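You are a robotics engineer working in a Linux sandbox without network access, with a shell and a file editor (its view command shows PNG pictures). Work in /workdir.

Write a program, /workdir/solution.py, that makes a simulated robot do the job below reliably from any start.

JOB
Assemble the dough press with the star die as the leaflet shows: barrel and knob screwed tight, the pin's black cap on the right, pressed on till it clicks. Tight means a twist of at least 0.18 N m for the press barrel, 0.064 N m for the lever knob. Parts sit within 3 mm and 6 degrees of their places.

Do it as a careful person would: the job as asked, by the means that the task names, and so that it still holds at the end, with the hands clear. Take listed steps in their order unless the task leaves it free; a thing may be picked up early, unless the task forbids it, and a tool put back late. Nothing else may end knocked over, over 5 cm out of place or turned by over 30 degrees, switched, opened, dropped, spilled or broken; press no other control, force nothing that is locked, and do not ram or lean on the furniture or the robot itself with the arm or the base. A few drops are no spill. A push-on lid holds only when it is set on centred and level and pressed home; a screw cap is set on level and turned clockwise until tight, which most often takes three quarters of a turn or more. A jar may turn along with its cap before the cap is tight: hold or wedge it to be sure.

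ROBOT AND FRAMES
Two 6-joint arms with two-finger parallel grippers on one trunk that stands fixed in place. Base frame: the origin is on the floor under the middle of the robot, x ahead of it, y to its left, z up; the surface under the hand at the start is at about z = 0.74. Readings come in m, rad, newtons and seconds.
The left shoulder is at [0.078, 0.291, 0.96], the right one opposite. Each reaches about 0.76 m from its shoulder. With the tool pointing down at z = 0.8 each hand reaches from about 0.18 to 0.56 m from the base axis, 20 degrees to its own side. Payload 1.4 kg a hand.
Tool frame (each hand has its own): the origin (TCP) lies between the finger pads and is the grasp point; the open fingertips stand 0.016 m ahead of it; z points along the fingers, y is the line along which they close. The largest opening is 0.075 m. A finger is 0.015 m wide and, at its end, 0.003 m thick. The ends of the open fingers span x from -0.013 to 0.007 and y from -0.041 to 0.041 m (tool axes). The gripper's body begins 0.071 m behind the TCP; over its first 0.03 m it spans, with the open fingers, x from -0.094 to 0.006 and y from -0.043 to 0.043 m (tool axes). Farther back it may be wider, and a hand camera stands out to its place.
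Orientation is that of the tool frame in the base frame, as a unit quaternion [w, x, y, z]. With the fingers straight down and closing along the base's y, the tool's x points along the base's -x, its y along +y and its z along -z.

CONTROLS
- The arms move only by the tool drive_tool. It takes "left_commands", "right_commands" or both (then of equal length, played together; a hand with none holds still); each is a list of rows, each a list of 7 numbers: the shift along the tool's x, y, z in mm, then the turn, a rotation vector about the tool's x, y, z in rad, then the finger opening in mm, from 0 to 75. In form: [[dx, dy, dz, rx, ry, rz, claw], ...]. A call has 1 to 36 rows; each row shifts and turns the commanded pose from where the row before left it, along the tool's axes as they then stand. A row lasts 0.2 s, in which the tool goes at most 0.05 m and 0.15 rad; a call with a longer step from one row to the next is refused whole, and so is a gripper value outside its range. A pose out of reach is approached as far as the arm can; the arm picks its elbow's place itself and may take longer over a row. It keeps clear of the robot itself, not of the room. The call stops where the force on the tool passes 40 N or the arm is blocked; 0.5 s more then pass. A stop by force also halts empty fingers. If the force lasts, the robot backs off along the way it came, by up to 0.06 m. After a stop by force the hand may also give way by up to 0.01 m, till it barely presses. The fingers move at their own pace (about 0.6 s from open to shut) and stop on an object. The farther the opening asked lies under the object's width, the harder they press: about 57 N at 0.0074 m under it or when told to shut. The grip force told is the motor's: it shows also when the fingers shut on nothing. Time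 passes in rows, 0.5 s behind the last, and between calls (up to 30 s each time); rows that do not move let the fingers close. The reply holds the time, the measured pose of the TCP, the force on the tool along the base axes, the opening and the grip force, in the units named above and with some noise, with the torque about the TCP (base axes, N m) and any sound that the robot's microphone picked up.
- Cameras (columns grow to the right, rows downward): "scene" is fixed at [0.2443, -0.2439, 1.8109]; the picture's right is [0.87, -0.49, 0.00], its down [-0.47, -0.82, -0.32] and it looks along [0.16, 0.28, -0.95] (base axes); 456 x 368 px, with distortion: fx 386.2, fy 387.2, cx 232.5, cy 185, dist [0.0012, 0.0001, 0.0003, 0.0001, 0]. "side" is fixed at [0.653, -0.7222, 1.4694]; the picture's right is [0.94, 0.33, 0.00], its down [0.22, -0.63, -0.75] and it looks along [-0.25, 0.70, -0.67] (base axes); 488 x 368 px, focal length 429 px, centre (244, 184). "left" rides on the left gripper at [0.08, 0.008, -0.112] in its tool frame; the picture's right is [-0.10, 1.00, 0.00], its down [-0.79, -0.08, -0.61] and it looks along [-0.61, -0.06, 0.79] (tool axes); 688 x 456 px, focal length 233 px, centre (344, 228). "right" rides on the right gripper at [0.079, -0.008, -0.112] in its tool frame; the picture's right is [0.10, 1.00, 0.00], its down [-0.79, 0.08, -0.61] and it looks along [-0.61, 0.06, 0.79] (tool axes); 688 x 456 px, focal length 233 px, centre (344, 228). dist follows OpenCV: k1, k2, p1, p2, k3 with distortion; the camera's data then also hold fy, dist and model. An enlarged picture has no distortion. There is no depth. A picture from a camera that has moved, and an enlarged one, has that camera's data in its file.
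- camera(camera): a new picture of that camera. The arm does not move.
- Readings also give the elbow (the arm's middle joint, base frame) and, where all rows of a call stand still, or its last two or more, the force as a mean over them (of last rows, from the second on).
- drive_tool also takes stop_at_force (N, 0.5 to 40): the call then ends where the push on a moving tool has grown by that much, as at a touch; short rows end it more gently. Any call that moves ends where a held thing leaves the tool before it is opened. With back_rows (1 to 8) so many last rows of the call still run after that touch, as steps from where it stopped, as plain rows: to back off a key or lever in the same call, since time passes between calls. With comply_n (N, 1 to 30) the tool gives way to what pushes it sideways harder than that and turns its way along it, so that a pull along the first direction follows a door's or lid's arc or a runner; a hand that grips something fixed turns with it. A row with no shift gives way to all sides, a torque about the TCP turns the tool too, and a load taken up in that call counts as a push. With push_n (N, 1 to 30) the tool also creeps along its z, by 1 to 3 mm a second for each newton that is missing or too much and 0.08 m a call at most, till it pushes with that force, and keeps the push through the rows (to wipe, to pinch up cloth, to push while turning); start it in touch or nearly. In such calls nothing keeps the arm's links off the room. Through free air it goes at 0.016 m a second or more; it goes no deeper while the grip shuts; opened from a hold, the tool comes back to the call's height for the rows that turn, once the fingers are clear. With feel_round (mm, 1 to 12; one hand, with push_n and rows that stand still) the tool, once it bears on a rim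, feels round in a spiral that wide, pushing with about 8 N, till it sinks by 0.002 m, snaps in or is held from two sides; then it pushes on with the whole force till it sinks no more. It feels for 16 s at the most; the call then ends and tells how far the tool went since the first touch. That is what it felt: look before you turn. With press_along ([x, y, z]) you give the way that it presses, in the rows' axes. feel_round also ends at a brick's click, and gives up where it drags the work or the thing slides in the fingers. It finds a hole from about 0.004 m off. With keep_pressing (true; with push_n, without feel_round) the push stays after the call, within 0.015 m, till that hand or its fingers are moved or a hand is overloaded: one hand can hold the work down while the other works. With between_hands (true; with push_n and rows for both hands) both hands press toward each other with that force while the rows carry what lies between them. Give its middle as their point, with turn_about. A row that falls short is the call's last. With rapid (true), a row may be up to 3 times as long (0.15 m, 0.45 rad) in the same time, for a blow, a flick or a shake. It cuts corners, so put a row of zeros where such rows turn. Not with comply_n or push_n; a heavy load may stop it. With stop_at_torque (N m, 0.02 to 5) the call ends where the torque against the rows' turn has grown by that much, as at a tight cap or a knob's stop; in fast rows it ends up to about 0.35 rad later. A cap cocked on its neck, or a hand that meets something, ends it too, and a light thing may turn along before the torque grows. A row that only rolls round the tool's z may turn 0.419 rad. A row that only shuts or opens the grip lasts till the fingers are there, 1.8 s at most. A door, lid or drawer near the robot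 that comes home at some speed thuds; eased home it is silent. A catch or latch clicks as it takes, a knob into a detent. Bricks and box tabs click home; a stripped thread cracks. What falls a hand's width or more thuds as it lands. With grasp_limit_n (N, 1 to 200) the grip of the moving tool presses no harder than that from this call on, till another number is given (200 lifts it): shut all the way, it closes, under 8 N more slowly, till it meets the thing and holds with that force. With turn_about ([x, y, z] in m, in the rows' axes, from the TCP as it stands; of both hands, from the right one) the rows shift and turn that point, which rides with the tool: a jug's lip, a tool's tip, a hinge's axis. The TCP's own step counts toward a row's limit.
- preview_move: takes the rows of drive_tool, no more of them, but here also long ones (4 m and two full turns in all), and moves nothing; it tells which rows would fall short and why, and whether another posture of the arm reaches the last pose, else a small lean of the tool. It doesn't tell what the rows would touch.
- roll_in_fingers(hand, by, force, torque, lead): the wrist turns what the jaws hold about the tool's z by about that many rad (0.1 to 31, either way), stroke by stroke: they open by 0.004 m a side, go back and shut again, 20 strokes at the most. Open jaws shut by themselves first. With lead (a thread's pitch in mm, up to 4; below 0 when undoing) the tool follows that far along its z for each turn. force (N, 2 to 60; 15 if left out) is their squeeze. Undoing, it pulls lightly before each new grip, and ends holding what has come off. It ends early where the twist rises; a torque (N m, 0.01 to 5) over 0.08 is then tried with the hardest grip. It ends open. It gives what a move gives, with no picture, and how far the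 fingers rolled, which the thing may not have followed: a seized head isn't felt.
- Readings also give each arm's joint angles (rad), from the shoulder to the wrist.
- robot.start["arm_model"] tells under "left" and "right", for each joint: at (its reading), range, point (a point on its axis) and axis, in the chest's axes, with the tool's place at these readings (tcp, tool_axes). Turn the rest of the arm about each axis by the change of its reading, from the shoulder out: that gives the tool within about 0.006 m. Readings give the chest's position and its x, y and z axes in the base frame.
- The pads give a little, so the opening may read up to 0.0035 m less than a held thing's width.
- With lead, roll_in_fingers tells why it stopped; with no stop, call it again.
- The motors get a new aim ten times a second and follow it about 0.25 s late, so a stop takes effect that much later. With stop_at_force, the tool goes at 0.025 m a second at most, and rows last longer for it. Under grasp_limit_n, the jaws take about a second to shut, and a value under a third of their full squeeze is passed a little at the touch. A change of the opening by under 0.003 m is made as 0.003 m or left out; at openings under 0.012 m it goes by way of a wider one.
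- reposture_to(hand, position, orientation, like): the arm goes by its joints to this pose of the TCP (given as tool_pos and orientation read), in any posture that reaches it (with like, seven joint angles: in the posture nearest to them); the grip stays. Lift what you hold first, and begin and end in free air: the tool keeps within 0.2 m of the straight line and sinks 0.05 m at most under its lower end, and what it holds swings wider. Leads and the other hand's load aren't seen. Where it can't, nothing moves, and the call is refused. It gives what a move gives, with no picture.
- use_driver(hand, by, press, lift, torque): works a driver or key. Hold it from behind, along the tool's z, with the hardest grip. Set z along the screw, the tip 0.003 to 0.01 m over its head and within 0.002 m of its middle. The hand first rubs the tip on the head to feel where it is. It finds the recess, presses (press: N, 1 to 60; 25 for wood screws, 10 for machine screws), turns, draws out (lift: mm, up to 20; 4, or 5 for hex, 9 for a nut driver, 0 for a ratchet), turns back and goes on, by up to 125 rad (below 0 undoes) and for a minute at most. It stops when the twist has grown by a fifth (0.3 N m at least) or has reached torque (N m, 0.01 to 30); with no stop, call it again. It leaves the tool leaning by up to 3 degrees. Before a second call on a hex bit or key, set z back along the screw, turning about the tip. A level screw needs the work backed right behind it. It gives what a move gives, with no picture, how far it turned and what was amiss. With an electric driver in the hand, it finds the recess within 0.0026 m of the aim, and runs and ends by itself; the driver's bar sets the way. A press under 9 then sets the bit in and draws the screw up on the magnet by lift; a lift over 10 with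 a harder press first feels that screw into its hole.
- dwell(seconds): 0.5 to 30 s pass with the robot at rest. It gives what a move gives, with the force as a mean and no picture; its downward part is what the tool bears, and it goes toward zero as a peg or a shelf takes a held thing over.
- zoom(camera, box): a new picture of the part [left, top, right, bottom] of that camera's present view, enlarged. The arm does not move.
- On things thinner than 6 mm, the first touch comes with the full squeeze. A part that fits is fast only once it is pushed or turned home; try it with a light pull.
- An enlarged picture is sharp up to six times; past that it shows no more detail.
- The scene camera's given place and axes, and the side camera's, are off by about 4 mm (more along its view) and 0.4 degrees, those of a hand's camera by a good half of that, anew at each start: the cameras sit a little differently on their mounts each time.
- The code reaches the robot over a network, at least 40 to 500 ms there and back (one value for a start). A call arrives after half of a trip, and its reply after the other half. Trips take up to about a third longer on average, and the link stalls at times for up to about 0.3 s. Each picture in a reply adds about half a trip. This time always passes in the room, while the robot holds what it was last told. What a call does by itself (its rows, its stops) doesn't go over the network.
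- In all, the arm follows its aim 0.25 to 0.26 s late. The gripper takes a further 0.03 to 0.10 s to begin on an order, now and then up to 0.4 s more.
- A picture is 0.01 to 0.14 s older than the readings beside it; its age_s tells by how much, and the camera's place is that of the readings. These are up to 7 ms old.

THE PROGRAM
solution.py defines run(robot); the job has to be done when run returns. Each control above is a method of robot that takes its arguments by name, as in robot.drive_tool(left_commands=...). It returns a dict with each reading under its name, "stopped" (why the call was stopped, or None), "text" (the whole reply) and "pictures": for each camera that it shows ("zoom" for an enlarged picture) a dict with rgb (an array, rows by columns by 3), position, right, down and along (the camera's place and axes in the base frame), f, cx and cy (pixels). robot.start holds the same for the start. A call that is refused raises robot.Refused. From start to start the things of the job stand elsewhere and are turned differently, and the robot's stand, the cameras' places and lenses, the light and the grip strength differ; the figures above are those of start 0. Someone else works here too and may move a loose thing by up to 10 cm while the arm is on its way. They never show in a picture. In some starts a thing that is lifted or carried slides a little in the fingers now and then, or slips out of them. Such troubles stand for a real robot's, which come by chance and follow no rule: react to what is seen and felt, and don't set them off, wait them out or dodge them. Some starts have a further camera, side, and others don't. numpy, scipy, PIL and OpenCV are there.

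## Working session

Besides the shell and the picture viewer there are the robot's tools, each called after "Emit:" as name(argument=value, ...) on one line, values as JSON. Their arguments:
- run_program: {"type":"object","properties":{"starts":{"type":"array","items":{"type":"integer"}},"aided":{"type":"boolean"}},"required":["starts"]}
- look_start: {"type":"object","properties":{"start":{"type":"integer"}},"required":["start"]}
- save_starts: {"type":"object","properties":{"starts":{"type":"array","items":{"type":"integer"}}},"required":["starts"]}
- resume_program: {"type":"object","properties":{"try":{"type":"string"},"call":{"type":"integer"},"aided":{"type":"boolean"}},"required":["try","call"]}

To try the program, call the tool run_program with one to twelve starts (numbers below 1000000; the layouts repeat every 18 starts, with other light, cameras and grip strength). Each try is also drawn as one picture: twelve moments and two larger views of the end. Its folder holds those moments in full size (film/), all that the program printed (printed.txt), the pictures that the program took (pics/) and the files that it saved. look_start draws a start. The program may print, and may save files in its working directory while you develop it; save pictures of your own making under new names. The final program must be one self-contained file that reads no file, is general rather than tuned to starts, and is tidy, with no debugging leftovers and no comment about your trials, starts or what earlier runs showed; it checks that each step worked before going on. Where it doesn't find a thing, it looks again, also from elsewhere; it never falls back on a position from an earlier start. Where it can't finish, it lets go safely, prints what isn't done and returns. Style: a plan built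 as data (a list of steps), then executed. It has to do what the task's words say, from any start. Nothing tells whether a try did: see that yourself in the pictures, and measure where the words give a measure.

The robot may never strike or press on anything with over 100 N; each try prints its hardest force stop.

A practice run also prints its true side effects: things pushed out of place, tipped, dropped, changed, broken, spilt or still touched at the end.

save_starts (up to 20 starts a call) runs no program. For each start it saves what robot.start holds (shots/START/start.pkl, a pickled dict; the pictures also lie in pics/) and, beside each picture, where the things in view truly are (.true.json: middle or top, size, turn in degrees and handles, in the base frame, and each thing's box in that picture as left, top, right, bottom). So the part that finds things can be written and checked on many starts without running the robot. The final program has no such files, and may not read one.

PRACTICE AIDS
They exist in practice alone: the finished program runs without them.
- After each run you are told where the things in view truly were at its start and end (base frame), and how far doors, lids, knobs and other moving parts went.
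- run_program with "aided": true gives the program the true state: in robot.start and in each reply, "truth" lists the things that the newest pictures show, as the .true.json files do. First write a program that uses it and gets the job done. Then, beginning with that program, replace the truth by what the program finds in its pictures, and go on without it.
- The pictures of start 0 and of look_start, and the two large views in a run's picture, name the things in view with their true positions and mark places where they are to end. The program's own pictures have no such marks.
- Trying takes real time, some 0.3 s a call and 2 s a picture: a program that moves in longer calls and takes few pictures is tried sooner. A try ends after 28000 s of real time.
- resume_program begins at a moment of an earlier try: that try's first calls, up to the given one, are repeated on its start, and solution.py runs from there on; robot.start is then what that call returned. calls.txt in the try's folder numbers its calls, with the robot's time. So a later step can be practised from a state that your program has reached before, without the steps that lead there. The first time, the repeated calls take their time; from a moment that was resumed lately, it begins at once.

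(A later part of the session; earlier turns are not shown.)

```bash
cd /workdir; cat src/a_head.py src/b_kin.py src/c_shapes.py src/d_parts.py
```

```text
"""Assembles the dough press. Lengths are in millimetres, angles in radians, poses are 4x4 matrices."""
import itertools
from contextlib import suppress

import cv2
import numpy as np
from scipy.ndimage import maximum_filter1d, median_filter, minimum_filter1d
from scipy.spatial import ConvexHull
from scipy.spatial.distance import cdist
from scipy.spatial.transform import Rotation

TABLE_Z = 740.0
EX, EY, EZ = np.eye(3)
DEG = np.pi / 180


class Trouble(Exception):
    """A step did not work."""


class NoWay(Trouble):
    """A planning function has found no way; it can be asked again when things stand otherwise."""

    def __init__(self, purpose, plan):
        super().__init__(f"no way to {purpose}")
        self.plan = plan


def planned(purpose, plan):
    result = plan()
    if result is None:
        raise NoWay(purpose, plan)
    return result


# ---------------------------------------------------------------- poses

def unit(v):
    v = np.asarray(v, float)
    return v / np.maximum(np.linalg.norm(v, axis=-1, keepdims=True), 1e-12)


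def pose(rotation=None, place=(0, 0, 0)):
    out = np.eye(4)
    if rotation is not None:
        out[:3, :3] = rotation
    out[:3, 3] = place
    return out


def shift(x=0.0, y=0.0, z=0.0):
    return pose(None, (x, y, z))


def turn(axis, angle=1.0):
    return pose(cv2.Rodrigues(np.asarray(axis, float) * angle)[0])


def turns(axis, angles):
    """A stack of turns about one unit axis."""
    angles, cross = np.asarray(angles, float)[..., None, None], np.zeros((4, 4))
    cross[:3, :3] = np.cross(np.eye(3), axis)
    return np.eye(4) + np.sin(angles) * cross + (1 - np.cos(angles)) * cross @ cross


def invert(a):
    return pose(a[:3, :3].T, -a[:3, :3].T @ a[:3, 3])


def carry(a, points):
    points = np.asarray(points, float)
    return points @ np.swapaxes(a[..., :3, :3], -1, -2) + (a[:, None, :3, 3] if a.ndim > 2 else a[:3, 3])


def rotvec(a):
    return Rotation.from_matrix(a[:3, :3]).as_rotvec()


def step_pose(v):
    """Pose of a shift v[:3] and a rotation vector v[3:]."""
    return pose(turn(v[3:6])[:3, :3], v[:3])


def step_between(a, b):
    d = invert(a) @ b
    return np.r_[d[:3, 3], rotvec(d)]


def blend(a, b, share):
    return a @ step_pose(step_between(a, b) * share)


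def yaw_of(a):
    return np.arctan2(a[1, 0], a[0, 0])


def wrap(angle):
    return (angle + np.pi) % (2 * np.pi) - np.pi


def angle_between(u, v):
    return np.arccos(np.clip(unit(u) @ unit(v), -1, 1))


def swing(u, v):
    """The least rotation that takes direction u to direction v."""
    return turn(unit(np.cross(u, v)), angle_between(u, v))


def on_table(x, y, yaw=0.0):
    return shift(x, y, TABLE_Z) @ turn(EZ, yaw)


def down(yaw=0.0, pitch=0.0, lean=0.0):
    """Tool pointing down with its body toward yaw; pitch swings the fingers that way, lean to the left of it."""
    return turn(EZ, yaw) @ turn(EX, lean) @ turn(EY, np.pi - pitch)


# ---------------------------------------------------------------- arm kinematics

SIDES = {"left": 1, "right": -1}
JOINT_LOW = np.array([-2.55, -1.536, -1.536, -1.536, -1.536, -2.059])
JOINT_HIGH = np.array([2.55, 2.059, 1.483, 1.536, 1.536, 2.059])
JOINT_AXES = np.array([EZ, EY, EY, EY, EZ, EX])
LINKS = np.array([[60, 0, 960], [20, 0, 0], [0, 0, 264], [245, 0, 60], [74, 0, 0], [0, 0, 0]], float)
WRIST_TO_TOOL = pose([[0, 0, 1], [0, 1, 0], [-1, 0, 0]], (166.3, 0, -44.0))


def joint_frames(hand, joints):
    """The frames behind each of the six joints, then the tool; joints may be a stack."""
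    frames, frame = [], shift(y=300 * SIDES[hand])
    for link, axis, angle in zip(LINKS, JOINT_AXES, np.transpose(joints)):
        frame = frame @ shift(*link) @ turns(axis, angle)
        frames.append(frame)
    return frames + [frame @ WRIST_TO_TOOL]


def tool_at(hand, joints):
    return joint_frames(hand, joints)[-1]


def joints_for(hand, tool):
    """Joint angles of the elbow-up posture for a tool pose or a stack of them; nan beyond the arm's length."""
    wrist = tool @ invert(WRIST_TO_TOOL)
    x, y, z = (wrist[..., :3, 3] - [60, 300 * SIDES[hand], 960]).T
    base = np.arctan2(y, x)
    r = turns(EZ, -base) @ wrist
    pitch, roll = np.arctan2(-r[..., 2, 0], r[..., 0, 0]), np.arctan2(-r[..., 1, 2], r[..., 1, 1])
    yaw = np.arcsin(np.clip(r[..., 1, 0], -1, 1))
    out, up = np.hypot(x, y) - 20 - 74 * np.cos(pitch), z + 74 * np.sin(pitch)
    upper, fore, span = 264.0, np.hypot(245, 60), np.hypot(out, up)
    with np.errstate(invalid="ignore"):
        shoulder = np.arctan2(out, up) - np.arccos((upper ** 2 + span ** 2 - fore ** 2) / (2 * upper * span))
        elbow = np.arccos((span ** 2 - upper ** 2 - fore ** 2) / (2 * upper * fore)) - np.arctan2(245, 60)
    return np.stack([base, shoulder, elbow, wrap(pitch - shoulder - elbow), yaw, roll], -1)


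def joint_room(joints):
    """How far the nearest joint is from its end; a nearly straight elbow or folded wrist counts as near its end."""
    rooms = np.minimum(joints - JOINT_LOW, JOINT_HIGH - joints).min(-1)
    rooms = np.minimum(rooms, np.minimum(0.5 * (joints[..., 2] + 1.1), 1.35 - np.abs(joints[..., 4])))
    return np.nan_to_num(rooms, nan=-1.0)


def jacobian(hand, joints, point):
    """Speed of a point that rides with the tool (m) and the tool's turning, for each joint's speed."""
    axes = [(frame[:3, :3] @ axis, frame[:3, 3]) for frame, axis in zip(joint_frames(hand, joints), JOINT_AXES)]
    return np.array([np.r_[np.cross(axis, point - origin) / 1000, axis] for axis, origin in axes]).T


# ---------------------------------------------------------------- shapes

ROOMY = 25.0


def along_line(a, b, step):
    n = max(int(np.linalg.norm(b - a) / step), 1)
    return a + ((np.arange(n) + 0.5) / n)[:, None] * (b - a), np.tile(unit(b - a), (n, 1))


def along_circle(radius, step):
    n = max(int(2 * np.pi * radius / step), 12)
    a = (np.arange(n) + 0.5) * 2 * np.pi / n
    return radius * np.c_[np.cos(a), np.sin(a), 0 * a], np.c_[-np.sin(a), np.cos(a), 0 * a]


def points_as_balls(points, radius=0.0):
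    return np.c_[points, np.full(len(points), radius)]


class Convex:
    """The hull of some corners; it hides and blocks things but has no edges to look for."""
    smooth = False

    def __init__(self, paint, corners):
        self.paint, self.corners = paint, np.array(corners, float)
        planes = ConvexHull(self.corners).equations
        self.planes = planes[np.unique(planes.round(4) + 0.0, axis=0, return_index=True)[1]]

    def hit(self, eye, rays):
        rate, height = rays @ self.planes[:, :3].T, self.planes[:, :3] @ eye + self.planes[:, 3]
        t = -height / np.where(np.abs(rate) < 1e-9, 1e-9, rate)
        enter, leave = np.where(rate < -1e-9, t, 0).max(1), np.where(rate < -1e-9, np.inf, t).min(1)
        return np.where(enter < leave, enter, np.inf)

    def distance(self, points):
        return (points @ self.planes[:, :3].T + self.planes[:, 3]).max(1)

    def balls(self):
        return points_as_balls(self.corners)

    def edges(self, eye, step):
        return []


class Block(Convex):
    """A box with slightly rounded edges."""

    def __init__(self, paint, x, y, z, rounding=0.5, plain=False):
        self.paint, self.rounding, self.plain = paint, rounding, plain
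        self.low, self.high = np.array([x, y, z], float).T
        self.corners = self.section = np.array(list(itertools.product(x, y, z)), float)
        self.planes = np.r_[np.c_[np.eye(3), -self.high], np.c_[-np.eye(3), self.low]]

    def distance(self, points):
        d = np.maximum(self.low - points, points - self.high)
        return np.linalg.norm(np.maximum(d, 0), axis=1) + np.minimum(d.max(1), 0)

    def balls(self):
        sides = [(a, b) for a, b in itertools.combinations(self.corners, 2) if (a != b).sum() == 1]
        return points_as_balls(np.concatenate([self.corners] + [along_line(a, b, 14)[0] for a, b in sides]))

    def edges(self, eye, step):
        out, core = [], (self.low + self.rounding, self.high - self.rounding)
        for k, i, j in itertools.product(range(3), (0, 1), (0, 1)) if not self.plain else ():
            u, v = (k + 1) % 3, (k + 2) % 3
            a, outward = core[0].copy(), np.zeros(3)
            a[u], a[v], outward[u], outward[v] = core[i][u], core[j][v], 2 * i - 1, 2 * j - 1
            b = a.copy()
            b[k] = core[1][k]
            facing = (eye - a)[[u, v]] * outward[[u, v]] > 0
            if not facing.any():
                continue
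            if not facing.all():
                across = np.cross(np.eye(3)[k], eye - a)
                outward = across * np.sign(across @ outward)
            points, tangents = along_line(a, b, step)
            out.append((points + self.rounding * unit(outward), tangents))
        return out


class Turned:
    """A body of revolution about its frame's z. The profile lists (radius, z); rims names those that show.

    A smooth one shows its rims only against the background.
    """

    def __init__(self, paint, profile, frame=None, rims=None, smooth=False):
        self.paint, self.profile, self.smooth = paint, np.array(profile, float), smooth
        self.frame = np.eye(4) if frame is None else frame
        self.back = invert(self.frame)
        self.rims = self.profile if rims is None else self.profile[list(rims)]
        self.spans = list(zip(self.profile, np.roll(self.profile, -1, 0)))
        self.radius, self.z = self.profile[:, 0].max(), (self.profile[:, 1].min(), self.profile[:, 1].max())
        r = self.radius
        self.corners = carry(self.frame, list(itertools.product((-r, r), (-r, r), self.z)))
        self.section = carry(self.frame, [(sign * r, 0, z) for r, z in self.profile for sign in (-1, 1)])

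    def hit(self, eye, rays):
        o, d = carry(self.back, eye), rays @ self.back[:3, :3].T
        dd, od, oo = (d[:, :2] ** 2).sum(1), d[:, :2] @ o[:2], o[:2] @ o[:2]
        nearest = np.full(len(d), np.inf)
        with np.errstate(all="ignore"):
            for (r0, z0), (r1, z1) in self.spans:
                if z0 == z1:
                    t = (z0 - o[2]) / d[:, 2]
                    square = oo + 2 * od * t + dd * t * t
                    found = [(t, (square - r0 * r0) * (square - r1 * r1) <= 0)]
                else:
                    slope = (r1 - r0) / (z1 - z0)
                    r, dr = r0 + slope * (o[2] - z0), slope * d[:, 2]
                    a, b, c = dd - dr * dr, od - r * dr, oo - r * r
                    root = np.sqrt(b * b - a * c)
                    found = [(t, (o[2] + t * d[:, 2] - z0) * (o[2] + t * d[:, 2] - z1) <= 0)
                             for t in ((-b - root) / a, (-b + root) / a)]
                for t, within in found:
                    nearest = np.where(within & (t > 0) & (t < nearest), t, nearest)
        return nearest

    def distance(self, points):
        p = carry(self.back, points)
        d = np.c_[np.hypot(p[:, 0], p[:, 1]) - self.radius, np.maximum(self.z[0] - p[:, 2], p[:, 2] - self.z[1])]
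        return np.linalg.norm(np.maximum(d, 0), axis=1) + np.minimum(d.max(1), 0)

    def balls(self):
        heights = np.linspace(*self.z, 2 + int((self.z[1] - self.z[0]) / 20))
        return points_as_balls(carry(self.frame, np.concatenate([along_circle(self.radius, 12)[0] + z * EZ for z in heights])))

    def edges(self, eye, step):
        o, out = carry(self.back, eye), []
        for r, z in self.rims:
            if r > 0:
                points, tangents = along_circle(r, step)
                out.append((points + z * EZ, tangents))
        for (r0, z0), (r1, z1) in self.spans:
            if z1 - z0 < 2 or r0 == 0:
                continue
            cos = (r0 + (r1 - r0) / (z1 - z0) * (o[2] - z0)) / max(np.hypot(o[0], o[1]), 1e-6)
            for sign in (-1, 1) if abs(cos) < 1 else ():
                a = np.arctan2(o[1], o[0]) + sign * np.arccos(cos)
                radial = np.array([np.cos(a), np.sin(a), 0])
                out.append(along_line(r0 * radial + z0 * EZ, r1 * radial + z1 * EZ, step))
        return [(carry(self.frame, p), t @ self.frame[:3, :3].T) for p, t in out]


class Body:
    """Shapes at a pose."""

    def __init__(self, shapes, at):
        self.shapes, self.at = shapes, at

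    def corners(self):
        return carry(self.at, np.concatenate([shape.corners for shape in self.shapes]))

    def balls(self):
        return carry_balls(self.at, np.concatenate([shape.balls() for shape in self.shapes]))

    def gaps(self, balls):
        """The free space between each ball and the body, as far as it is small."""
        points, out = carry(invert(self.at), balls[:, :3]), np.full(len(balls), ROOMY)
        for shape in self.shapes:
            reach = balls[:, 3:] + ROOMY
            near = np.flatnonzero(((points > shape.corners.min(0) - reach) & (points < shape.corners.max(0) + reach)).all(1))
            if len(near):
                out[near] = np.minimum(out[near], shape.distance(points[near]) - balls[near, 3])
        return out


def carry_balls(at, balls):
    centres = carry(at, balls[:, :3])
    return np.concatenate([centres, np.broadcast_to(balls[:, 3:], centres.shape[:-1] + (1,))], -1)


# ---------------------------------------------------------------- the parts and the hand

# The stand's frame lies under the middle of its base, with y toward the post and x to the leaflet's right.
BASE_TOP, NECK_TOP, SLOT_FLOOR, POST_TOP = 19.6, 83.9, 168.5, 194.0
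BASE_HALF = np.array([55, 107.5])
NECK_Y, POST_Y, POST_HALF, SLOT_HALF, SLOT_END = -7.8, (61.6, 97.2), 20.3, 8.45, 89.8
PIVOT, PIN_SHAFT = np.array([0, 77.8, 179.5]), 54.2
STUD = np.array([0, -69.8, 22.0])

# Each loose part has its frame under the middle of its foot, with z along its axis.
SHAPES = {
    "stand": [Block("wood", (-55, 55), (-107.5, 107.5), (2.7, BASE_TOP), 2.0),
              Block("wood", (-20.1, 20.1), POST_Y, (BASE_TOP, SLOT_FLOOR), 1.2),
              Block("wood", (-POST_HALF, -SLOT_HALF), POST_Y, (SLOT_FLOOR, POST_TOP), 0.8),
              Block("wood", (SLOT_HALF, POST_HALF), POST_Y, (SLOT_FLOOR, POST_TOP), 0.8),
              Block("wood", (-SLOT_HALF, SLOT_HALF), (SLOT_END, POST_Y[1]), (SLOT_FLOOR, POST_TOP)),
              Block("white", (-30.9, 30.9), (-38.6, POST_Y[0]), (60, 71.9)),
              Turned("white", [(14.8, 71.9), (21.9, 71.9), (21.9, 83), (16.5, NECK_TOP), (14.8, 82.4)], shift(y=NECK_Y), (2, 4)),
              Block("white", (28.5, 35.5), (-39.5, 26.5), (BASE_TOP, 25.6), plain=True),
              Block("white", (-35.5, -28.5), (-39.5, 26.5), (BASE_TOP, 25.6), plain=True),
              Block("white", (-28.5, 28.5), (20.3, 26.5), (BASE_TOP, 25.6), plain=True)],
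    "dish": [Turned("rust", [(0, 0), (26.8, 0), (27, 21.4), (24.9, 21.4), (24.9, 2.5), (0, 2.5)], rims=(1, 2, 3))],
    "die": [Turned("yellow", [(0, 0), (14.4, 0), (14.4, 6), (21.5, 6), (21.5, 14), (20.5, 15), (0, 15)], rims=(3, 4, 5))],
    "barrel": [Turned("blue", [(22.8, 0), (27, 0), (27, 22), (24.6, 25), (24.6, 69.7), (18, 69.7), (18, 20), (22.8, 20)],
                      rims=(0, 1, 4, 5))],
    "piston": [Turned("white", [(0, 0), (16, 0), (17.4, 1.5), (17.4, 42), (12.1, 42), (12.1, 72), (9, 75), (0, 75)],
                      rims=(1, 2, 3, 5, 6))],
    "lever": [Block("green", (-7.95, 7.95), (-84, 84), (0, STUD[2]), 0.9),
              Turned("steel", [(0, 0), (3.9, 0), (3.9, 10.7), (0, 10.7)], shift(*STUD), (2,))],
    "pin": [Turned("steel", [(0, -0.3), (2.45, -0.3), (4, 1.2), (4, PIN_SHAFT), (0, PIN_SHAFT)], rims=(1, 2)),
            Turned("orange", [(0, PIN_SHAFT), (9.85, PIN_SHAFT), (10.85, PIN_SHAFT + 1), (10.85, 68.1), (8.9, 70), (0, 70)],
                   rims=(1, 2, 3, 4))],
    "cap": [Turned("black", [(0, 0), (9.8, 0), (10.8, 1), (10.8, 16.1), (9, 18.1), (0, 18.1)], rims=(1, 2, 3, 4))],
    "knob": [Turned("red", [(0, 0), (8.8, 0), (14.7, 5.4), (17.1, 12.3), (17.1, 21.3), (14.9, 28.2), (9.2, 33.3), (0, 33.3)],
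                    smooth=True)],
    "block": [Block("wood", (-22, 22), (-22, 22), (0, 44.7), 1.0)],
}
SHAPES["noodle die"] = [Turned("purple", SHAPES["die"][0].profile, rims=(3, 4, 5))]


def resting(name, degrees):
    """The pose of a part that is tilted about its y and touches a level surface, with its middle over the origin."""
    tilt = turn(EY, degrees * DEG)
    points = carry(tilt, np.concatenate([shape.section for shape in SHAPES[name]]))
    return shift(-carry(tilt, telltale(name).corners.mean(0))[0], 0, -points[:, 2].min()) @ tilt


def telltale(name):
    """The shape by whose paint a thing is sought."""
    return SHAPES[name][-1 if name == "pin" else 0]


# How the things rest when they are laid out, in the order in which they are sought, and how they may after a fall.
UPRIGHT, IN_BLOCK = np.eye(4), shift(z=5)
RESTS = {"stand": [UPRIGHT], "pin": [IN_BLOCK, resting("pin", 82.6)], "block": [UPRIGHT], "dish": [UPRIGHT], "die": [UPRIGHT],
         "barrel": [UPRIGHT, resting("barrel", 93)], "piston": [UPRIGHT, resting("piston", 90)], "lever": [UPRIGHT],
         "cap": [UPRIGHT], "knob": [UPRIGHT], "noodle die": [UPRIGHT]}
TOPPLED = {name: [resting(name, tilt) for tilt in tilts] for name, tilts in
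           {"barrel": [180], "lever": [90, -90], "cap": [90, 180], "knob": [42, 71, 90, 109, 138, 180]}.items()}


def nearest_rest(name, at):
    return max(RESTS[name] + TOPPLED.get(name, []), key=lambda rest: rest[2, :3] @ at[2, :3])


def is_round(name, at):
    """Whether a thing at this pose looks the same from all sides."""
    return isinstance(SHAPES[name][0], Turned) and abs(at[2, 2]) > 0.99


def showing(name, at):
    """A loose thing without the piece of it that is sunk in its block."""
    return Body(SHAPES[name][1:] if name == "pin" and at[2, 2] > 0.9 else SHAPES[name], at)


# Where each part ends, in the stand's frame.
SEATS = {
    "dish": shift(0, -7, BASE_TOP),
    "die": shift(0, NECK_Y, NECK_TOP - 6),
    "barrel": shift(0, NECK_Y, 74.2),
    "piston": shift(0, NECK_Y, NECK_TOP + 9),
    "lever": shift(0, SLOT_END - 84, SLOT_FLOOR),
    "pin": shift(*PIVOT) @ turn(EY, -90 * DEG) @ shift(z=POST_HALF - PIN_SHAFT),
    "cap": shift(*PIVOT) @ turn(EY, 90 * DEG) @ shift(z=POST_HALF),
    "knob": shift(0, SLOT_END - 84, SLOT_FLOOR) @ shift(*STUD),
}

# How far each part may be off its seat once it is in: shifts (mm) and turns (degrees) in its own frame.
PLAY = {"dish": ((2, 4, 0.3), (0.5, 0.5, 0)), "die": ((0.7, 0.7, 2), (2, 2, 0)), "barrel": ((0.7, 0.7, 2), (1.5, 1.5, 0)),
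        "piston": ((0.7, 0.7, 4), (1, 1, 0)), "lever": ((0.5, 2.5, 0.4), (0.7, 0.5, 2)), "pin": ((0.5, 0.5, 3), (1, 1, 0)),
        "cap": ((0.5, 0.5, 3), (1, 1, 0)), "knob": ((0.6, 0.6, 2), (1, 1, 0))}

# Sections of a finger: z, its x from and to, and its thickness at these two edges.
FINGER = np.array([(16, -6.5, 5.5, 3, 3), (-19, -40, 6, 6, 14), (-43, -86, 6, 10, 26), (-66, -92, 6, 14, 33)], float)
HAND_BALLS = np.array([(x, y, -80, 18) for x in (-82, -57, -32, -7) for y in (-34, -11, 11, 34)]
                      + [(-75, y, -95, 22) for y in (-14, 14)] + [(-44, 0, z, 38) for z in (-110, -140, -170)]
                      + [(x, 0, -122, 14) for x in (5, 25, 45, 65)] + [(88, 0, -123, 27)], float)


def finger_section(z):
    low, high, thin, thick = [np.interp(-z, -FINGER[:, 0], column) for column in FINGER[:, 1:].T]
    return np.array([(low, 0, z), (high, 0, z), (high, thick, z), (low, thin, z)])


def finger_skin():
    points = []
    for z in (16, 10, 4, -3, -11, -21, -33, -45, -56, -66):
        corners = finger_section(z)
        for a, b in zip(corners, np.roll(corners, -1, 0)):
            points += list(np.linspace(a, b, 1 + int(np.linalg.norm(b - a) / (11 - z / 8)), endpoint=False))
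    return np.array(points)


FINGER_SKIN = finger_skin()


def hand_balls(gap):
    """Balls that cover the hand, in the tool frame, with its fingers this far apart."""
    skin = np.c_[FINGER_SKIN + [0, gap / 2, 0], np.clip(-FINGER_SKIN[:, 2] / 20, 0, 3)]
    return np.r_[skin, skin * [1, -1, 1, 1], HAND_BALLS]


def hand_shapes(gap):
    """The hand as far as it hides things from its own camera."""
    pieces = [np.r_[finger_section(a), finger_section(b)] + [0, gap / 2, 0] for a, b in zip(FINGER[:, 0], FINGER[1:, 0])]
    return ([Convex("hand", piece * [1, sign, 1]) for sign in (-1, 1) for piece in pieces]
            + [Block("hand", (-96, 8), (-48, 48), (-101, -64), plain=True)])


def link_balls(frames):
    """Balls that cover the links, for a stack of joint frames."""
    local = [(1, [(0, 0, z, 48) for z in (130, 200, 264)]), (2, [(x, 0, 55, 50) for x in (50, 115, 180, 245)]),
             (3, [(40, 0, 40, 48), (74, 0, 65, 48), (74, 0, 0, 45)])]
    return np.concatenate([carry_balls(frames[i], np.array(balls, float)) for i, balls in local], -2)


# The robot's own plate and pole, and the wall with its door on the left.
ROOM = Body([Block("hand", (-60, 145), (-410, 410), (840, 897)), Block("hand", (-35, 35), (-35, 35), (897, 1500)),
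             Block("white", (-400, 1000), (468, 600), (0, 1800)), Block("white", (-400, 200), (395, 600), (995, 1050))],
            np.eye(4))
```

```bash
cd /workdir; cat src/e_vision.py src/f_arms.py
```

```text
# ---------------------------------------------------------------- pictures

# Each paint as log(red / green), log(blue / green) and log brightness, all relative to the table top.
PAINTS = {"table": (0.0, 0.0, 0.0), "wood": (0.36, -0.5, -0.25), "white": (0.15, -0.11, 0.15),
          "rust": (0.78, -0.68, -0.8), "orange": (0.78, -0.9, -0.35), "yellow": (0.3, -1.4, -0.3),
          "green": (-0.55, -0.52, -0.8), "red": (1.22, -0.1, -0.75), "blue": (-0.55, 0.5, -0.65),
          "purple": (0.47, 0.55, -0.4), "black": (0.1, -0.05, -1.45), "steel": (0.15, -0.1, -0.3),
          "hand": (0.1, -0.05, -1.1)}
PAINT_INDEX = {name: i for i, name in enumerate(PAINTS)}
PAINT_VALUES = np.array(list(PAINTS.values()))
GREY = np.array([0.13, -0.09])


def colour_features(rgb):
    log = np.log(rgb + 8.0)
    return np.stack([log[..., 0] - log[..., 1], log[..., 2] - log[..., 1], log.mean(-1)], -1)


def likeness(features, paint, palest=0.35):
    """From 0 to 1: how well colours (relative to the table) agree with paints, which gloss pales and shade darkens."""
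    tint, wanted = features[..., :2] - GREY, paint[..., :2] - GREY
    square = (wanted ** 2).sum(-1)
    share = np.clip((tint * wanted).sum(-1) / np.maximum(square, 1e-6), palest, 1.5)
    off = ((tint - share[..., None] * wanted) ** 2).sum(-1) / (0.09 + 0.15 * share * np.sqrt(square)) ** 2
    light = features[..., 2] - np.clip(features[..., 2], paint[..., 2] - 1.0, np.maximum(paint[..., 2] + 0.45, -0.45))
    return np.exp(-0.5 * (off + (light / 0.3) ** 2))


class View:
    """A picture with its pinhole camera; at is the camera's pose (x right, y down, z along)."""

    def __init__(self, picture, table=None):
        self.rgb = picture["rgb"].astype(np.float32)
        axes = np.array([picture["right"], picture["down"], picture["along"]]).T
        self.at = pose(Rotation.from_matrix(axes).as_matrix(), 1000 * np.array(picture["position"]))
        self.f = np.array([picture["f"], picture.get("fy", picture["f"])])
        self.centre = np.array([picture["cx"], picture["cy"]]) - 0.5
        self.size = np.array(self.rgb.shape[1::-1])
        self.table = self.table_colour() if table is None else table

    def table_colour(self):
        pixels = self.pixels(list(itertools.product(range(240, 500, 8), range(-400, 400, 8), [TABLE_Z])))
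        features = colour_features(self.sample(pixels[None, self.inside(pixels)])[0])
        features = features[features[:, 2] > np.percentile(features[:, 2], 80) - 0.5]
        blueness = features[:, 1] - features[:, 0]
        return np.median(features[blueness > np.percentile(blueness, 30)], 0)

    @property
    def eye(self):
        return self.at[:3, 3]

    def pixels(self, points):
        p = carry(invert(self.at), points)
        return self.centre + self.f * p[..., :2] / np.maximum(p[..., 2:], 1.0)

    def rays(self, pixels):
        p = (np.asarray(pixels, float) - self.centre) / self.f
        return unit(np.concatenate([p, np.ones_like(p[..., :1])], -1)) @ self.at[:3, :3].T

    def at_height(self, pixels, z):
        rays = self.rays(pixels)
        return self.eye + rays * ((z - self.eye[2]) / np.minimum(rays[..., 2:], -1e-3))

    def inside(self, pixels, border=3):
        return ((pixels > border) & (pixels < self.size - 1 - border)).all(-1)

    def sample(self, pixels):
        return cv2.remap(self.rgb, pixels.astype(np.float32), None, cv2.INTER_LINEAR, borderMode=cv2.BORDER_REPLICATE)

    def features(self, rgb):
        return colour_features(rgb) - self.table

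    def cast(self, bodies, pixels):
        """For each pixel the distance to the nearest of the bodies' shapes, that shape's number and its paint."""
        rays = self.rays(pixels)
        depth, number, paint = np.full(len(rays), np.inf), np.full(len(rays), -1), np.zeros(len(rays), int)
        numbers = itertools.count()
        for body in bodies:
            eye, local = carry(invert(body.at), self.eye), rays @ body.at[:3, :3]
            for shape, index in zip(body.shapes, numbers):
                middle = shape.corners.mean(0)
                room = ((middle - eye) ** 2).sum() - ((shape.corners - middle) ** 2).sum(1).max()
                near = np.flatnonzero(local @ (middle - eye) > (np.sqrt(room) if room > 0 else -np.inf))
                if len(near):
                    t = shape.hit(eye, local[near])
                    first = near[t < depth[near]]
                    depth[first], number[first], paint[first] = t[t < depth[near]], index, PAINT_INDEX[shape.paint]
        return depth, number, paint

    def cover(self, body, others):
        """How well the picture has a body's colours where it should show, and the share of it that should."""
        pixels = self.pixels(body.corners())
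        low, high = np.clip(pixels.min(0), -self.size, 2 * self.size), np.clip(pixels.max(0), -self.size, 2 * self.size)
        grid = np.stack(np.meshgrid(*np.linspace(low, high, 44).T), -1).reshape(-1, 2)
        whole = (self.cast([body], grid)[1] >= 0).sum()
        _, number, paint = self.cast([body] + others, grid)
        shown = (number >= 0) & (number < len(body.shapes)) & self.inside(grid)
        if shown.sum() < 5:
            return 0.0, 0.0
        paint = paint[shown]
        likes = likeness(self.features(self.sample(grid[None, shown])[0]), PAINT_VALUES[paint])
        return float(np.average(likes, weights=(np.bincount(paint)[paint] + 3.0) ** -0.8)), shown.sum() / whole


def colourless_contrast(paints, inner, outer):
    """Before a wall or the leaflet, white parts stand out by their brightness alone, and steel by its dark rim."""
    lighter = (outer - inner)[..., 2] / 0.12
    contrast = np.abs(lighter) * (paints == PAINT_INDEX["white"])[:, None] + lighter * (paints == PAINT_INDEX["steel"])[:, None]
    return contrast * np.clip((outer[..., 0] - outer[..., 1] - 0.08) / 0.1, 0, 1)


class Outline:
    """The edges of a body that a view should show, and how strongly the picture has them at offsets beside."""

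    def __init__(self, view, body, others, reach, spacing=4.0):
        eye = carry(invert(body.at), view.eye)
        step = max(spacing * np.linalg.norm(body.corners().mean(0) - view.eye) / view.f[0], 0.6)
        points, tangents, owners = map(np.concatenate, zip(*[(p, t, np.full(len(p), i)) for i, shape in enumerate(body.shapes)
                                                             for p, t in shape.edges(eye, step)]))
        world = carry(body.at, points)
        pixels = view.pixels(world)
        normals = unit(view.pixels(carry(body.at, points + 0.1 * tangents)) - pixels)[:, ::-1] * [1, -1]
        keep = view.inside(pixels) & ((world - view.eye) @ view.at[:3, 2] > 20)
        points, tangents, world, pixels, normals, owners = (each[keep] for each in (points, tangents, world, pixels, normals, owners))
        depth, number, paint = (found.reshape(3, -1) for found in
                                view.cast([body] + others, np.concatenate([pixels + k * normals for k in (-2.5, 0, 2.5)])))
        ahead, own = np.linalg.norm(world - view.eye, axis=1) - depth, number == owners
        convex, smooth, steel = np.array([(isinstance(shape, Convex), shape.smooth, shape.paint == "steel")
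                                          for shape in body.shapes])[owners].T
        keep = ((ahead[1] < 1.0) | (own[1] & convex)) & ((ahead < 6) | own).all(0) & own.any(0) & ~(smooth & own.all(0))
        self.view, self.reach = view, reach
        self.points, self.pixels, self.normals = points[keep], pixels[keep], normals[keep]
        self.paints = paint[[0, 2]][:, keep]
        # The gleam along a steel shaft mimics its sides, whereas the rims of its end can be trusted.
        steel, end = steel[keep], (steel & (np.abs(tangents[:, 2]) < 0.5))[keep]
        self.by_brightness = (self.paints[0] == self.paints[1]) | end
        self.worth = np.where(end, 1.5, np.where(self.by_brightness | steel, 0.3, 1.0))
        self.scores, self.offsets = self.search() if keep.any() else np.zeros((2, 0, 2 * reach + 1))

    def search(self):
        steps = np.arange(-self.reach - 3, self.reach + 4)
        line = self.pixels[:, None] + steps[:, None] * self.normals[:, None]
        tangents = self.normals[:, None, ::-1] * [1, -1]
        rgb = np.mean([self.view.sample(line + k * tangents) for k in (-2, -1, 0, 1, 2)], 0)
        slope = np.linalg.norm(rgb[:, 2:] - rgb[:, :-2], axis=2)
        before, peak, after = slope[:, 1:-3], slope[:, 2:-2], slope[:, 3:-1]
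        offsets = steps[3:-3] + np.clip(0.5 * (after - before) / np.maximum(2 * peak - before - after, 1e-3), -0.5, 0.5)
        features = self.view.features(0.5 * (rgb[:, 1:] + rgb[:, :-1]))
        a, b = features[:, :-5], features[:, 5:]
        paint_a, paint_b = PAINT_VALUES[self.paints][:, :, None]
        fits = [np.where((index == 0)[:, None], np.maximum(likeness(f, p), 0.7 * (1 - likeness(f, other))), likeness(f, p, 0.2))
                for index, f, p, other in ((self.paints[0], a, paint_a, paint_b), (self.paints[1], b, paint_b, paint_a))]
        wanted = paint_b - paint_a
        wanted[..., 2] *= np.where(np.linalg.norm(wanted[..., :2], axis=-1) < 0.45, 0.2, 0.0)
        change = ((b - a) * [1, 1, 0.3] * unit(wanted)).sum(2) / (0.05 + 0.15 * np.linalg.norm(wanted, axis=-1))
        for own, beyond, inner, outer in ((*self.paints, a, b), (*self.paints[::-1], b, a)):
            change = np.maximum(change, colourless_contrast(own, inner, outer) * (beyond == 0)[:, None])
        contrast = np.where(self.by_brightness[:, None], np.abs(b - a)[..., 2] / 0.08, change)
        scores = (0.25 + 0.75 * np.sqrt(fits[0] * fits[1])) * np.clip(contrast, 0, 1) * peak / (peak + 5)
        scores *= peak / np.maximum(cv2.dilate(peak, np.ones((1, 7))), 1e-3)
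        return scores * (peak >= before) * (peak > after) * self.view.inside(line[:, 3:-3], 1), offsets

    def moved(self, at):
        """How far the edges lie from where they were sought if the body is at this pose."""
        return ((self.view.pixels(carry(at, self.points)) - self.pixels) * self.normals).sum(1)

    def rates(self, at, modes):
        base = self.moved(at)
        return np.stack([(self.moved(at @ step_pose(0.01 * mode)) - base) * 100 for mode in modes], 1)

    def nearest(self, moved, width):
        gaps = self.offsets - moved[:, None]
        merit = self.scores * np.exp(-0.5 * (gaps / width) ** 2)
        best = np.arange(len(gaps)), merit.argmax(1)
        return gaps[best], merit[best]


def freedom(shifts, turns, frame=None):
    """Ways a body may be off, one row for each: shifts (mm) and turns (degrees) about a frame given in the body's."""
    frame = np.eye(4) if frame is None else frame
    sizes = np.r_[np.broadcast_to(shifts, 3), np.broadcast_to(turns, 3) * DEG]
    return np.array([1000 * step_between(np.eye(4), frame @ step_pose(0.001 * row) @ invert(frame))
                     for row in np.diag(sizes) if row.any()])


def on_its_support(body, shifts, turns):
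    """The freedom of a body that stays on the level surface under it."""
    return freedom((shifts, shifts, 0), (0, 0, turns), invert(body.at) @ shift(*body.corners().mean(0)))


def around(bodies, margin):
    corners = np.concatenate([body.corners() for body in bodies])
    return np.concatenate([corners + step for step in margin * np.r_[np.eye(3), -np.eye(3)]])


class Fit:
    """The pose at which a body's edges best meet those in some views."""

    def __init__(self, views, body, modes, others=(), search=True):
        self.views, self.shapes, self.modes, self.others = views, body.shapes, modes, list(others)
        self.guess, self.amounts, self.support, self.count = body.at, np.zeros(len(modes)), 0.0, 0
        self.covariance = np.eye(len(modes))
        if search:
            self.search()
        for reach, widths in ((8, (4, 3, 2, 2)), (5, (2, 1.5, 1.2, 1, 1))):
            self.refine(reach, widths)
        self.cover, self.shown = views[0].cover(Body(self.shapes, self.at), self.others)
        self.merit = self.support * self.cover ** 0.5
        self.good = self.support > 0.42 and self.count > 15 and self.cover > (0.4 if self.support < 0.7 else 0.25)
        self.likely = self.good or self.count > 15 and (self.support > 0.65 or self.support > 0.3 and self.cover > 0.6)

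    @property
    def at(self):
        return self.guess @ step_pose(self.amounts @ self.modes)

    @property
    def remaining(self):
        return self.modes.T @ self.covariance @ self.modes

    def outlines(self, reach, spacing=4.0):
        found = [Outline(view, Body(self.shapes, self.at), self.others, reach, spacing) for view in self.views]
        return [o for o in found if len(o.points) > 3]

    def search(self):
        """Tries many poses within the body's freedom, in rounds that close in on the best."""
        rng = np.random.default_rng(0)
        for spread in (1.0, 0.4):
            outlines = self.outlines(36, 6.0)
            if not outlines:
                return
            rates = np.concatenate([o.rates(self.at, self.modes) for o in outlines])
            scores = np.concatenate([o.scores * o.worth[:, None] for o in outlines]).astype(np.float32)
            scores = np.pad(scores, ((0, 0), (12, 12)))
            tries, typical = np.zeros((1, len(self.modes))), np.sqrt((rates ** 2).sum(1).mean())
            for size in spread * np.array([1.0, 0.4, 0.15]):
                blur = float(np.clip(0.2 * size * typical, 1.2, 4.0))
                soft = cv2.GaussianBlur(scores, (0, 1), blur) * blur * 2.5
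                tries = np.r_[tries, tries[rng.integers(len(tries), size=1500)] + size * rng.normal(size=(1500, len(self.modes)))]
                columns = np.clip(np.rint(tries @ rates.T).astype(int) + 48, 0, 96)
                merit = np.minimum(soft, 0.8)[np.arange(len(soft)), columns].mean(1)
                tries = tries[np.argsort(0.004 * ((tries + self.amounts) ** 2).sum(1) - merit)[:12]]
            self.amounts = self.amounts + tries[0]

    def refine(self, reach, widths):
        outlines = self.outlines(reach)
        if not outlines:
            self.support = 0.0
            return
        rates = np.concatenate([o.rates(self.at, self.modes) for o in outlines])
        worth = np.concatenate([o.worth for o in outlines])
        for width in widths:
            gaps, merit = map(np.concatenate, zip(*[o.nearest(o.moved(self.at), width) for o in outlines]))
            weights = merit * worth / (1.5 * width) ** 2
            self.covariance = np.linalg.inv(rates.T @ (rates * weights[:, None]) + np.eye(len(self.modes)))
            self.amounts = self.amounts + self.covariance @ (rates.T @ (weights * gaps) - self.amounts)
        self.support, self.count = float(np.average(np.minimum(merit / 0.4, 1), weights=worth)), len(worth)


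# ---------------------------------------------------------------- where the hands truly are

def root(covariance):
    """Rows whose sum, each taken a normally distributed number of times, has this covariance."""
    return np.linalg.cholesky(covariance).T


def spread(shifts, turns_in_degrees):
    return np.diag(np.r_[np.broadcast_to(shifts, 3), np.broadcast_to(turns_in_degrees, 3) * DEG] ** 2)


class Calibration:
    """A Kalman filter for what the readings miss, fed by views of the stand.

    For each arm it holds the joints' offsets and gains, the foot's place and the camera's mount; then the stand's place.
    """
    ARM_SPREAD = np.r_[np.array([1, 1, 1, 2.5, 2, 2.5]) * DEG, [0.012] * 6, 7, 7, 3, 2.2, 2.2, 2.2, [0.25 * DEG] * 3]
    TYPICAL_JOINTS = np.array([0, 0.7, -0.2, 0.8, 0, 0])
    SLICES = {"left": slice(0, 21), "right": slice(21, 42)}

    def __init__(self):
        self.state, self.learned = np.zeros(45), False
        self.covariance = np.diag(np.r_[self.ARM_SPREAD, self.ARM_SPREAD, 0, 0, 0] ** 2)

    def frames(self, hand, joints, state=None):
        own = (self.state if state is None else state)[self.SLICES[hand]]
        true_joints = joints + own[:6] + own[6:12] * (joints - self.TYPICAL_JOINTS)
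        return [shift(*own[12:15]) @ frame for frame in joint_frames(hand, true_joints)]

    def joints(self, hand, tool):
        """What the joints read when the tool truly is at this pose."""
        own = self.state[self.SLICES[hand]]
        return (joints_for(hand, shift(*-own[12:15]) @ tool) - own[:6] + own[6:12] * self.TYPICAL_JOINTS) / (1 + own[6:12])

    def camera(self, arm, state=None):
        own = (self.state if state is None else state)[self.SLICES[arm.hand]]
        return self.frames(arm.hand, arm.joints, state)[-1] @ arm.mount @ step_pose(own[15:21])

    def set_stand(self, at, doubt):
        self.state[42:] = at[0, 3], at[1, 3], yaw_of(at)
        self.covariance[42:], self.covariance[:, 42:] = 0, 0
        self.doubt_stand(doubt)

    def doubt_stand(self, doubt):
        self.covariance[42:, 42:] += np.diag([doubt, doubt, doubt / 100]) ** 2

    def stand(self, state=None):
        return on_table(*(self.state if state is None else state)[42:])

    def rates(self, sight):
        """How a pose in a camera's frame, given as a function of the state, changes with the state."""
        base = sight(self.state)
        return np.array([step_between(base, sight(self.state + step)) for step in 1e-4 * np.eye(45)]).T * 1e4

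    def doubt(self, sight):
        rates = self.rates(sight)
        return rates @ self.covariance @ rates.T + spread(0.7, 0.2)

    def learn(self, sight, seen, doubt, remaining):
        """Takes in a seen pose, whose covariance was doubt before the fit and is remaining after it."""
        rates, before = self.rates(sight), self.state
        gain = self.covariance @ rates.T @ np.linalg.inv(doubt)
        for _ in range(3):
            self.state = before + gain @ (step_between(sight(self.state), seen) + rates @ (self.state - before))
        self.covariance, self.learned = self.covariance - gain @ (doubt - remaining) @ gain.T, True


# ---------------------------------------------------------------- the arms

OPEN = 75.0
STIFFNESS = np.array([80, 80, 80, 10, 10, 10])


class Lag:
    """How far each joint rests behind its aim: a bias, and the trail of its friction against its last motion."""

    def __init__(self):
        self.state = np.c_[np.zeros(6), [0.005, 0.012, 0.009, 0.008, 0.006, 0.006]]
        self.covariance = np.tile(np.diag([0.008, 0.003]) ** 2, (6, 1, 1))

    def at(self, signs):
        return self.state[:, 0] + signs * self.state[:, 1]

    def doubt_bias(self):
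        self.covariance[:, 0, 0] += 0.015 ** 2

    def forget_bias(self):
        self.state[:, 0], self.covariance[:, 0], self.covariance[:, :, 0] = 0, 0, 0
        self.covariance[:, 0, 0] = 0.006 ** 2

    def learn(self, signs, moved, lags):
        surprises = lags - self.at(signs)
        for j in np.flatnonzero((signs * moved > 0.002) | (signs * surprises > 0.004)):
            rates, doubt = np.array([1, signs[j]]), self.covariance[j] + np.eye(2) * 0.001 ** 2
            variance = rates @ doubt @ rates + 0.0035 ** 2
            gain = doubt @ rates / variance
            self.state[j] += gain * np.clip(surprises[j], -2.5 * variance ** 0.5, 2.5 * variance ** 0.5)
            self.covariance[j] = doubt - np.outer(gain, rates @ doubt)


class Arm:
    """An arm's readings and the joint angles it was last told (aim), which are only roughly known while it is adrift.

    It may carry a part, by one of that part's holds; load is its body in the tool frame.
    To get free of the work, it spreads its fingers to opening and goes straight to exit.
    """

    def __init__(self, hand, start, calibration):
        self.hand, self.calibration, self.lag = hand, calibration, Lag()
        self.read(start)
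        self.aim, self.claw, self.opening, self.exit = self.joints, OPEN, OPEN, None
        self.part, self.hold, self.load, self.adrift = None, None, None, True
        self.mount = invert(tool_at(hand, self.joints)) @ View(start["pictures"][hand]).at

    def read(self, reply):
        side, self.readings = SIDES[self.hand], reply[self.hand + "_joint angles"]
        joints = (np.delete(self.readings, 2) - np.pi / 2 * np.array([0, 0, 1, 0, 1, 0])) * [-side, 1, 1, 1, side, -side]
        place = tool_at(self.hand, joints)[:3, 3]
        rates = jacobian(self.hand, joints, place)[:3]
        self.joints = joints + np.linalg.pinv(rates) @ (reply[self.hand + "_tool_pos"] - place / 1000)
        self.gap = 1000 * reply[self.hand + "_finger_gap"]
        self.force, self.torque = np.array(reply[self.hand + "_force"]), np.array(reply[self.hand + "_torque"])

    @property
    def tool(self):
        return self.calibration.frames(self.hand, self.joints)[-1]

    @property
    def engaged(self):
        return self.exit is not None

    @property
    def tip(self):
        """The point of the held part that goes in first, in the tool frame."""
        return carry(self.load.at, (0, 72 if self.part == "lever" else 0, 0))

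    def joints_for(self, tool):
        return self.calibration.joints(self.hand, tool)

    def balls(self, joints, gap=None, load=None):
        """For a stack of postures, the balls that cover the arm, its hand and a load."""
        frames = self.calibration.frames(self.hand, np.atleast_2d(joints))
        carried = hand_balls(max(self.gap, self.claw) if gap is None else gap)
        carried = carried if load is None else np.r_[carried, load.balls()]
        return np.concatenate([carry_balls(frames[-1], carried), link_balls(frames)], 1)

    def gaps(self, balls, joints=None):
        """The free space between each ball and this arm, as it stands or in another posture."""
        own = self.balls(self.joints if joints is None else joints, load=self.load)[0]
        own = np.r_[own[own[:, 3] > 5], own[own[:, 3] <= 5][::5] + [0, 0, 0, 5]]
        out, reach = np.full(len(balls), ROOMY), balls[:, 3:] + 50 + ROOMY
        near = np.flatnonzero(((balls[:, :3] > own[:, :3].min(0) - reach) & (balls[:, :3] < own[:, :3].max(0) + reach)).all(1))
        if len(near):
            out[near] = np.minimum((cdist(balls[near, :3], own[:, :3]) - own[:, 3]).min(1) - balls[near, 3], ROOMY)
        return out

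    def line(self, tool, pace=10.0, about=(0, 0, 0)):
        """Postures, one a row, that take a point of the tool straight to its place at that pose, pace mm a row."""
        a, b = self.tool @ shift(*about), tool @ shift(*about)
        step = step_between(a, b)
        count = int(max(np.linalg.norm(step[:3]), 250 * np.linalg.norm(step[3:])) / pace) + 1
        return self.joints_for(np.array([a @ step_pose(step * (i + 1) / count) for i in range(count)]) @ invert(shift(*about)))

    def lead(self, path, knock=0.0):
        """Aims that make the joints follow a path in spite of friction, and the way in which each turns last.

        Slight knocks keep slow joints from sticking.
        """
        path = np.r_[[self.joints], path]
        signs = np.sign(np.diff(path, axis=0)) * (np.ptp(path, axis=0) > 0.002)
        signs = np.r_[signs[:1], signs]
        aims = path + self.lag.at(signs)
        if knock:
            aims = np.r_[aims + knock * signs * (-1) ** np.arange(len(aims))[::-1, None], aims[-1:]]
        return aims, signs[-1]

    def strain(self, joints, force, about=(0, 0, 0), torque=(0, 0, 0)):
        """How far the aim has to lie beyond a posture for a point of the tool to exert a force (base axes)."""
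        rates = jacobian(self.hand, joints, carry(tool_at(self.hand, joints), about))
        return rates.T @ np.r_[force, torque] / STIFFNESS

    def paced(self, aims):
        """The aims, with more between them where a step is too long for a row."""
        aims = np.r_[[self.aim], aims]
        while (counts := (row_lengths(self.hand, aims) / 49).astype(int) + 1).max() > 1:
            aims = np.concatenate([aims[:1]] + [np.linspace(a, b, count + 1)[1:] for a, b, count in zip(aims, aims[1:], counts)])
        return aims[1:]

    def rows(self, aims):
        tools = tool_at(self.hand, np.r_[[self.aim], aims])
        return [[*map(float, step_between(a, b)), float(self.claw)] for a, b in zip(tools, tools[1:])]


def row_lengths(hand, postures):
    """The tool's steps between postures in mm, with turns counted as the robot limits them."""
    tools = tool_at(hand, postures)
    steps = np.array([step_between(a, b) for a, b in zip(tools, tools[1:])])
    return np.maximum(np.linalg.norm(steps[:, :3], axis=1), 333 * np.linalg.norm(steps[:, 3:], axis=1))


def eased(hand, postures, pace):
    """Postures, one a row, that lead through the given ones with a soft start and stop, at most pace mm a row."""
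    fine = np.concatenate([postures[:1]] + [np.linspace(a, b, 13)[1:] for a, b in zip(postures, postures[1:])])
    way = np.r_[0, np.cumsum(row_lengths(hand, fine) + 1e-6)]
    speeds = np.ones(int(way[-1] / pace) + 2)
    speeds[[0, -1]] = 0.5
    marks = np.cumsum(speeds) / speeds.sum() * way[-1]
    return np.stack([np.interp(marks, way, column) for column in fine.T], 1)
```

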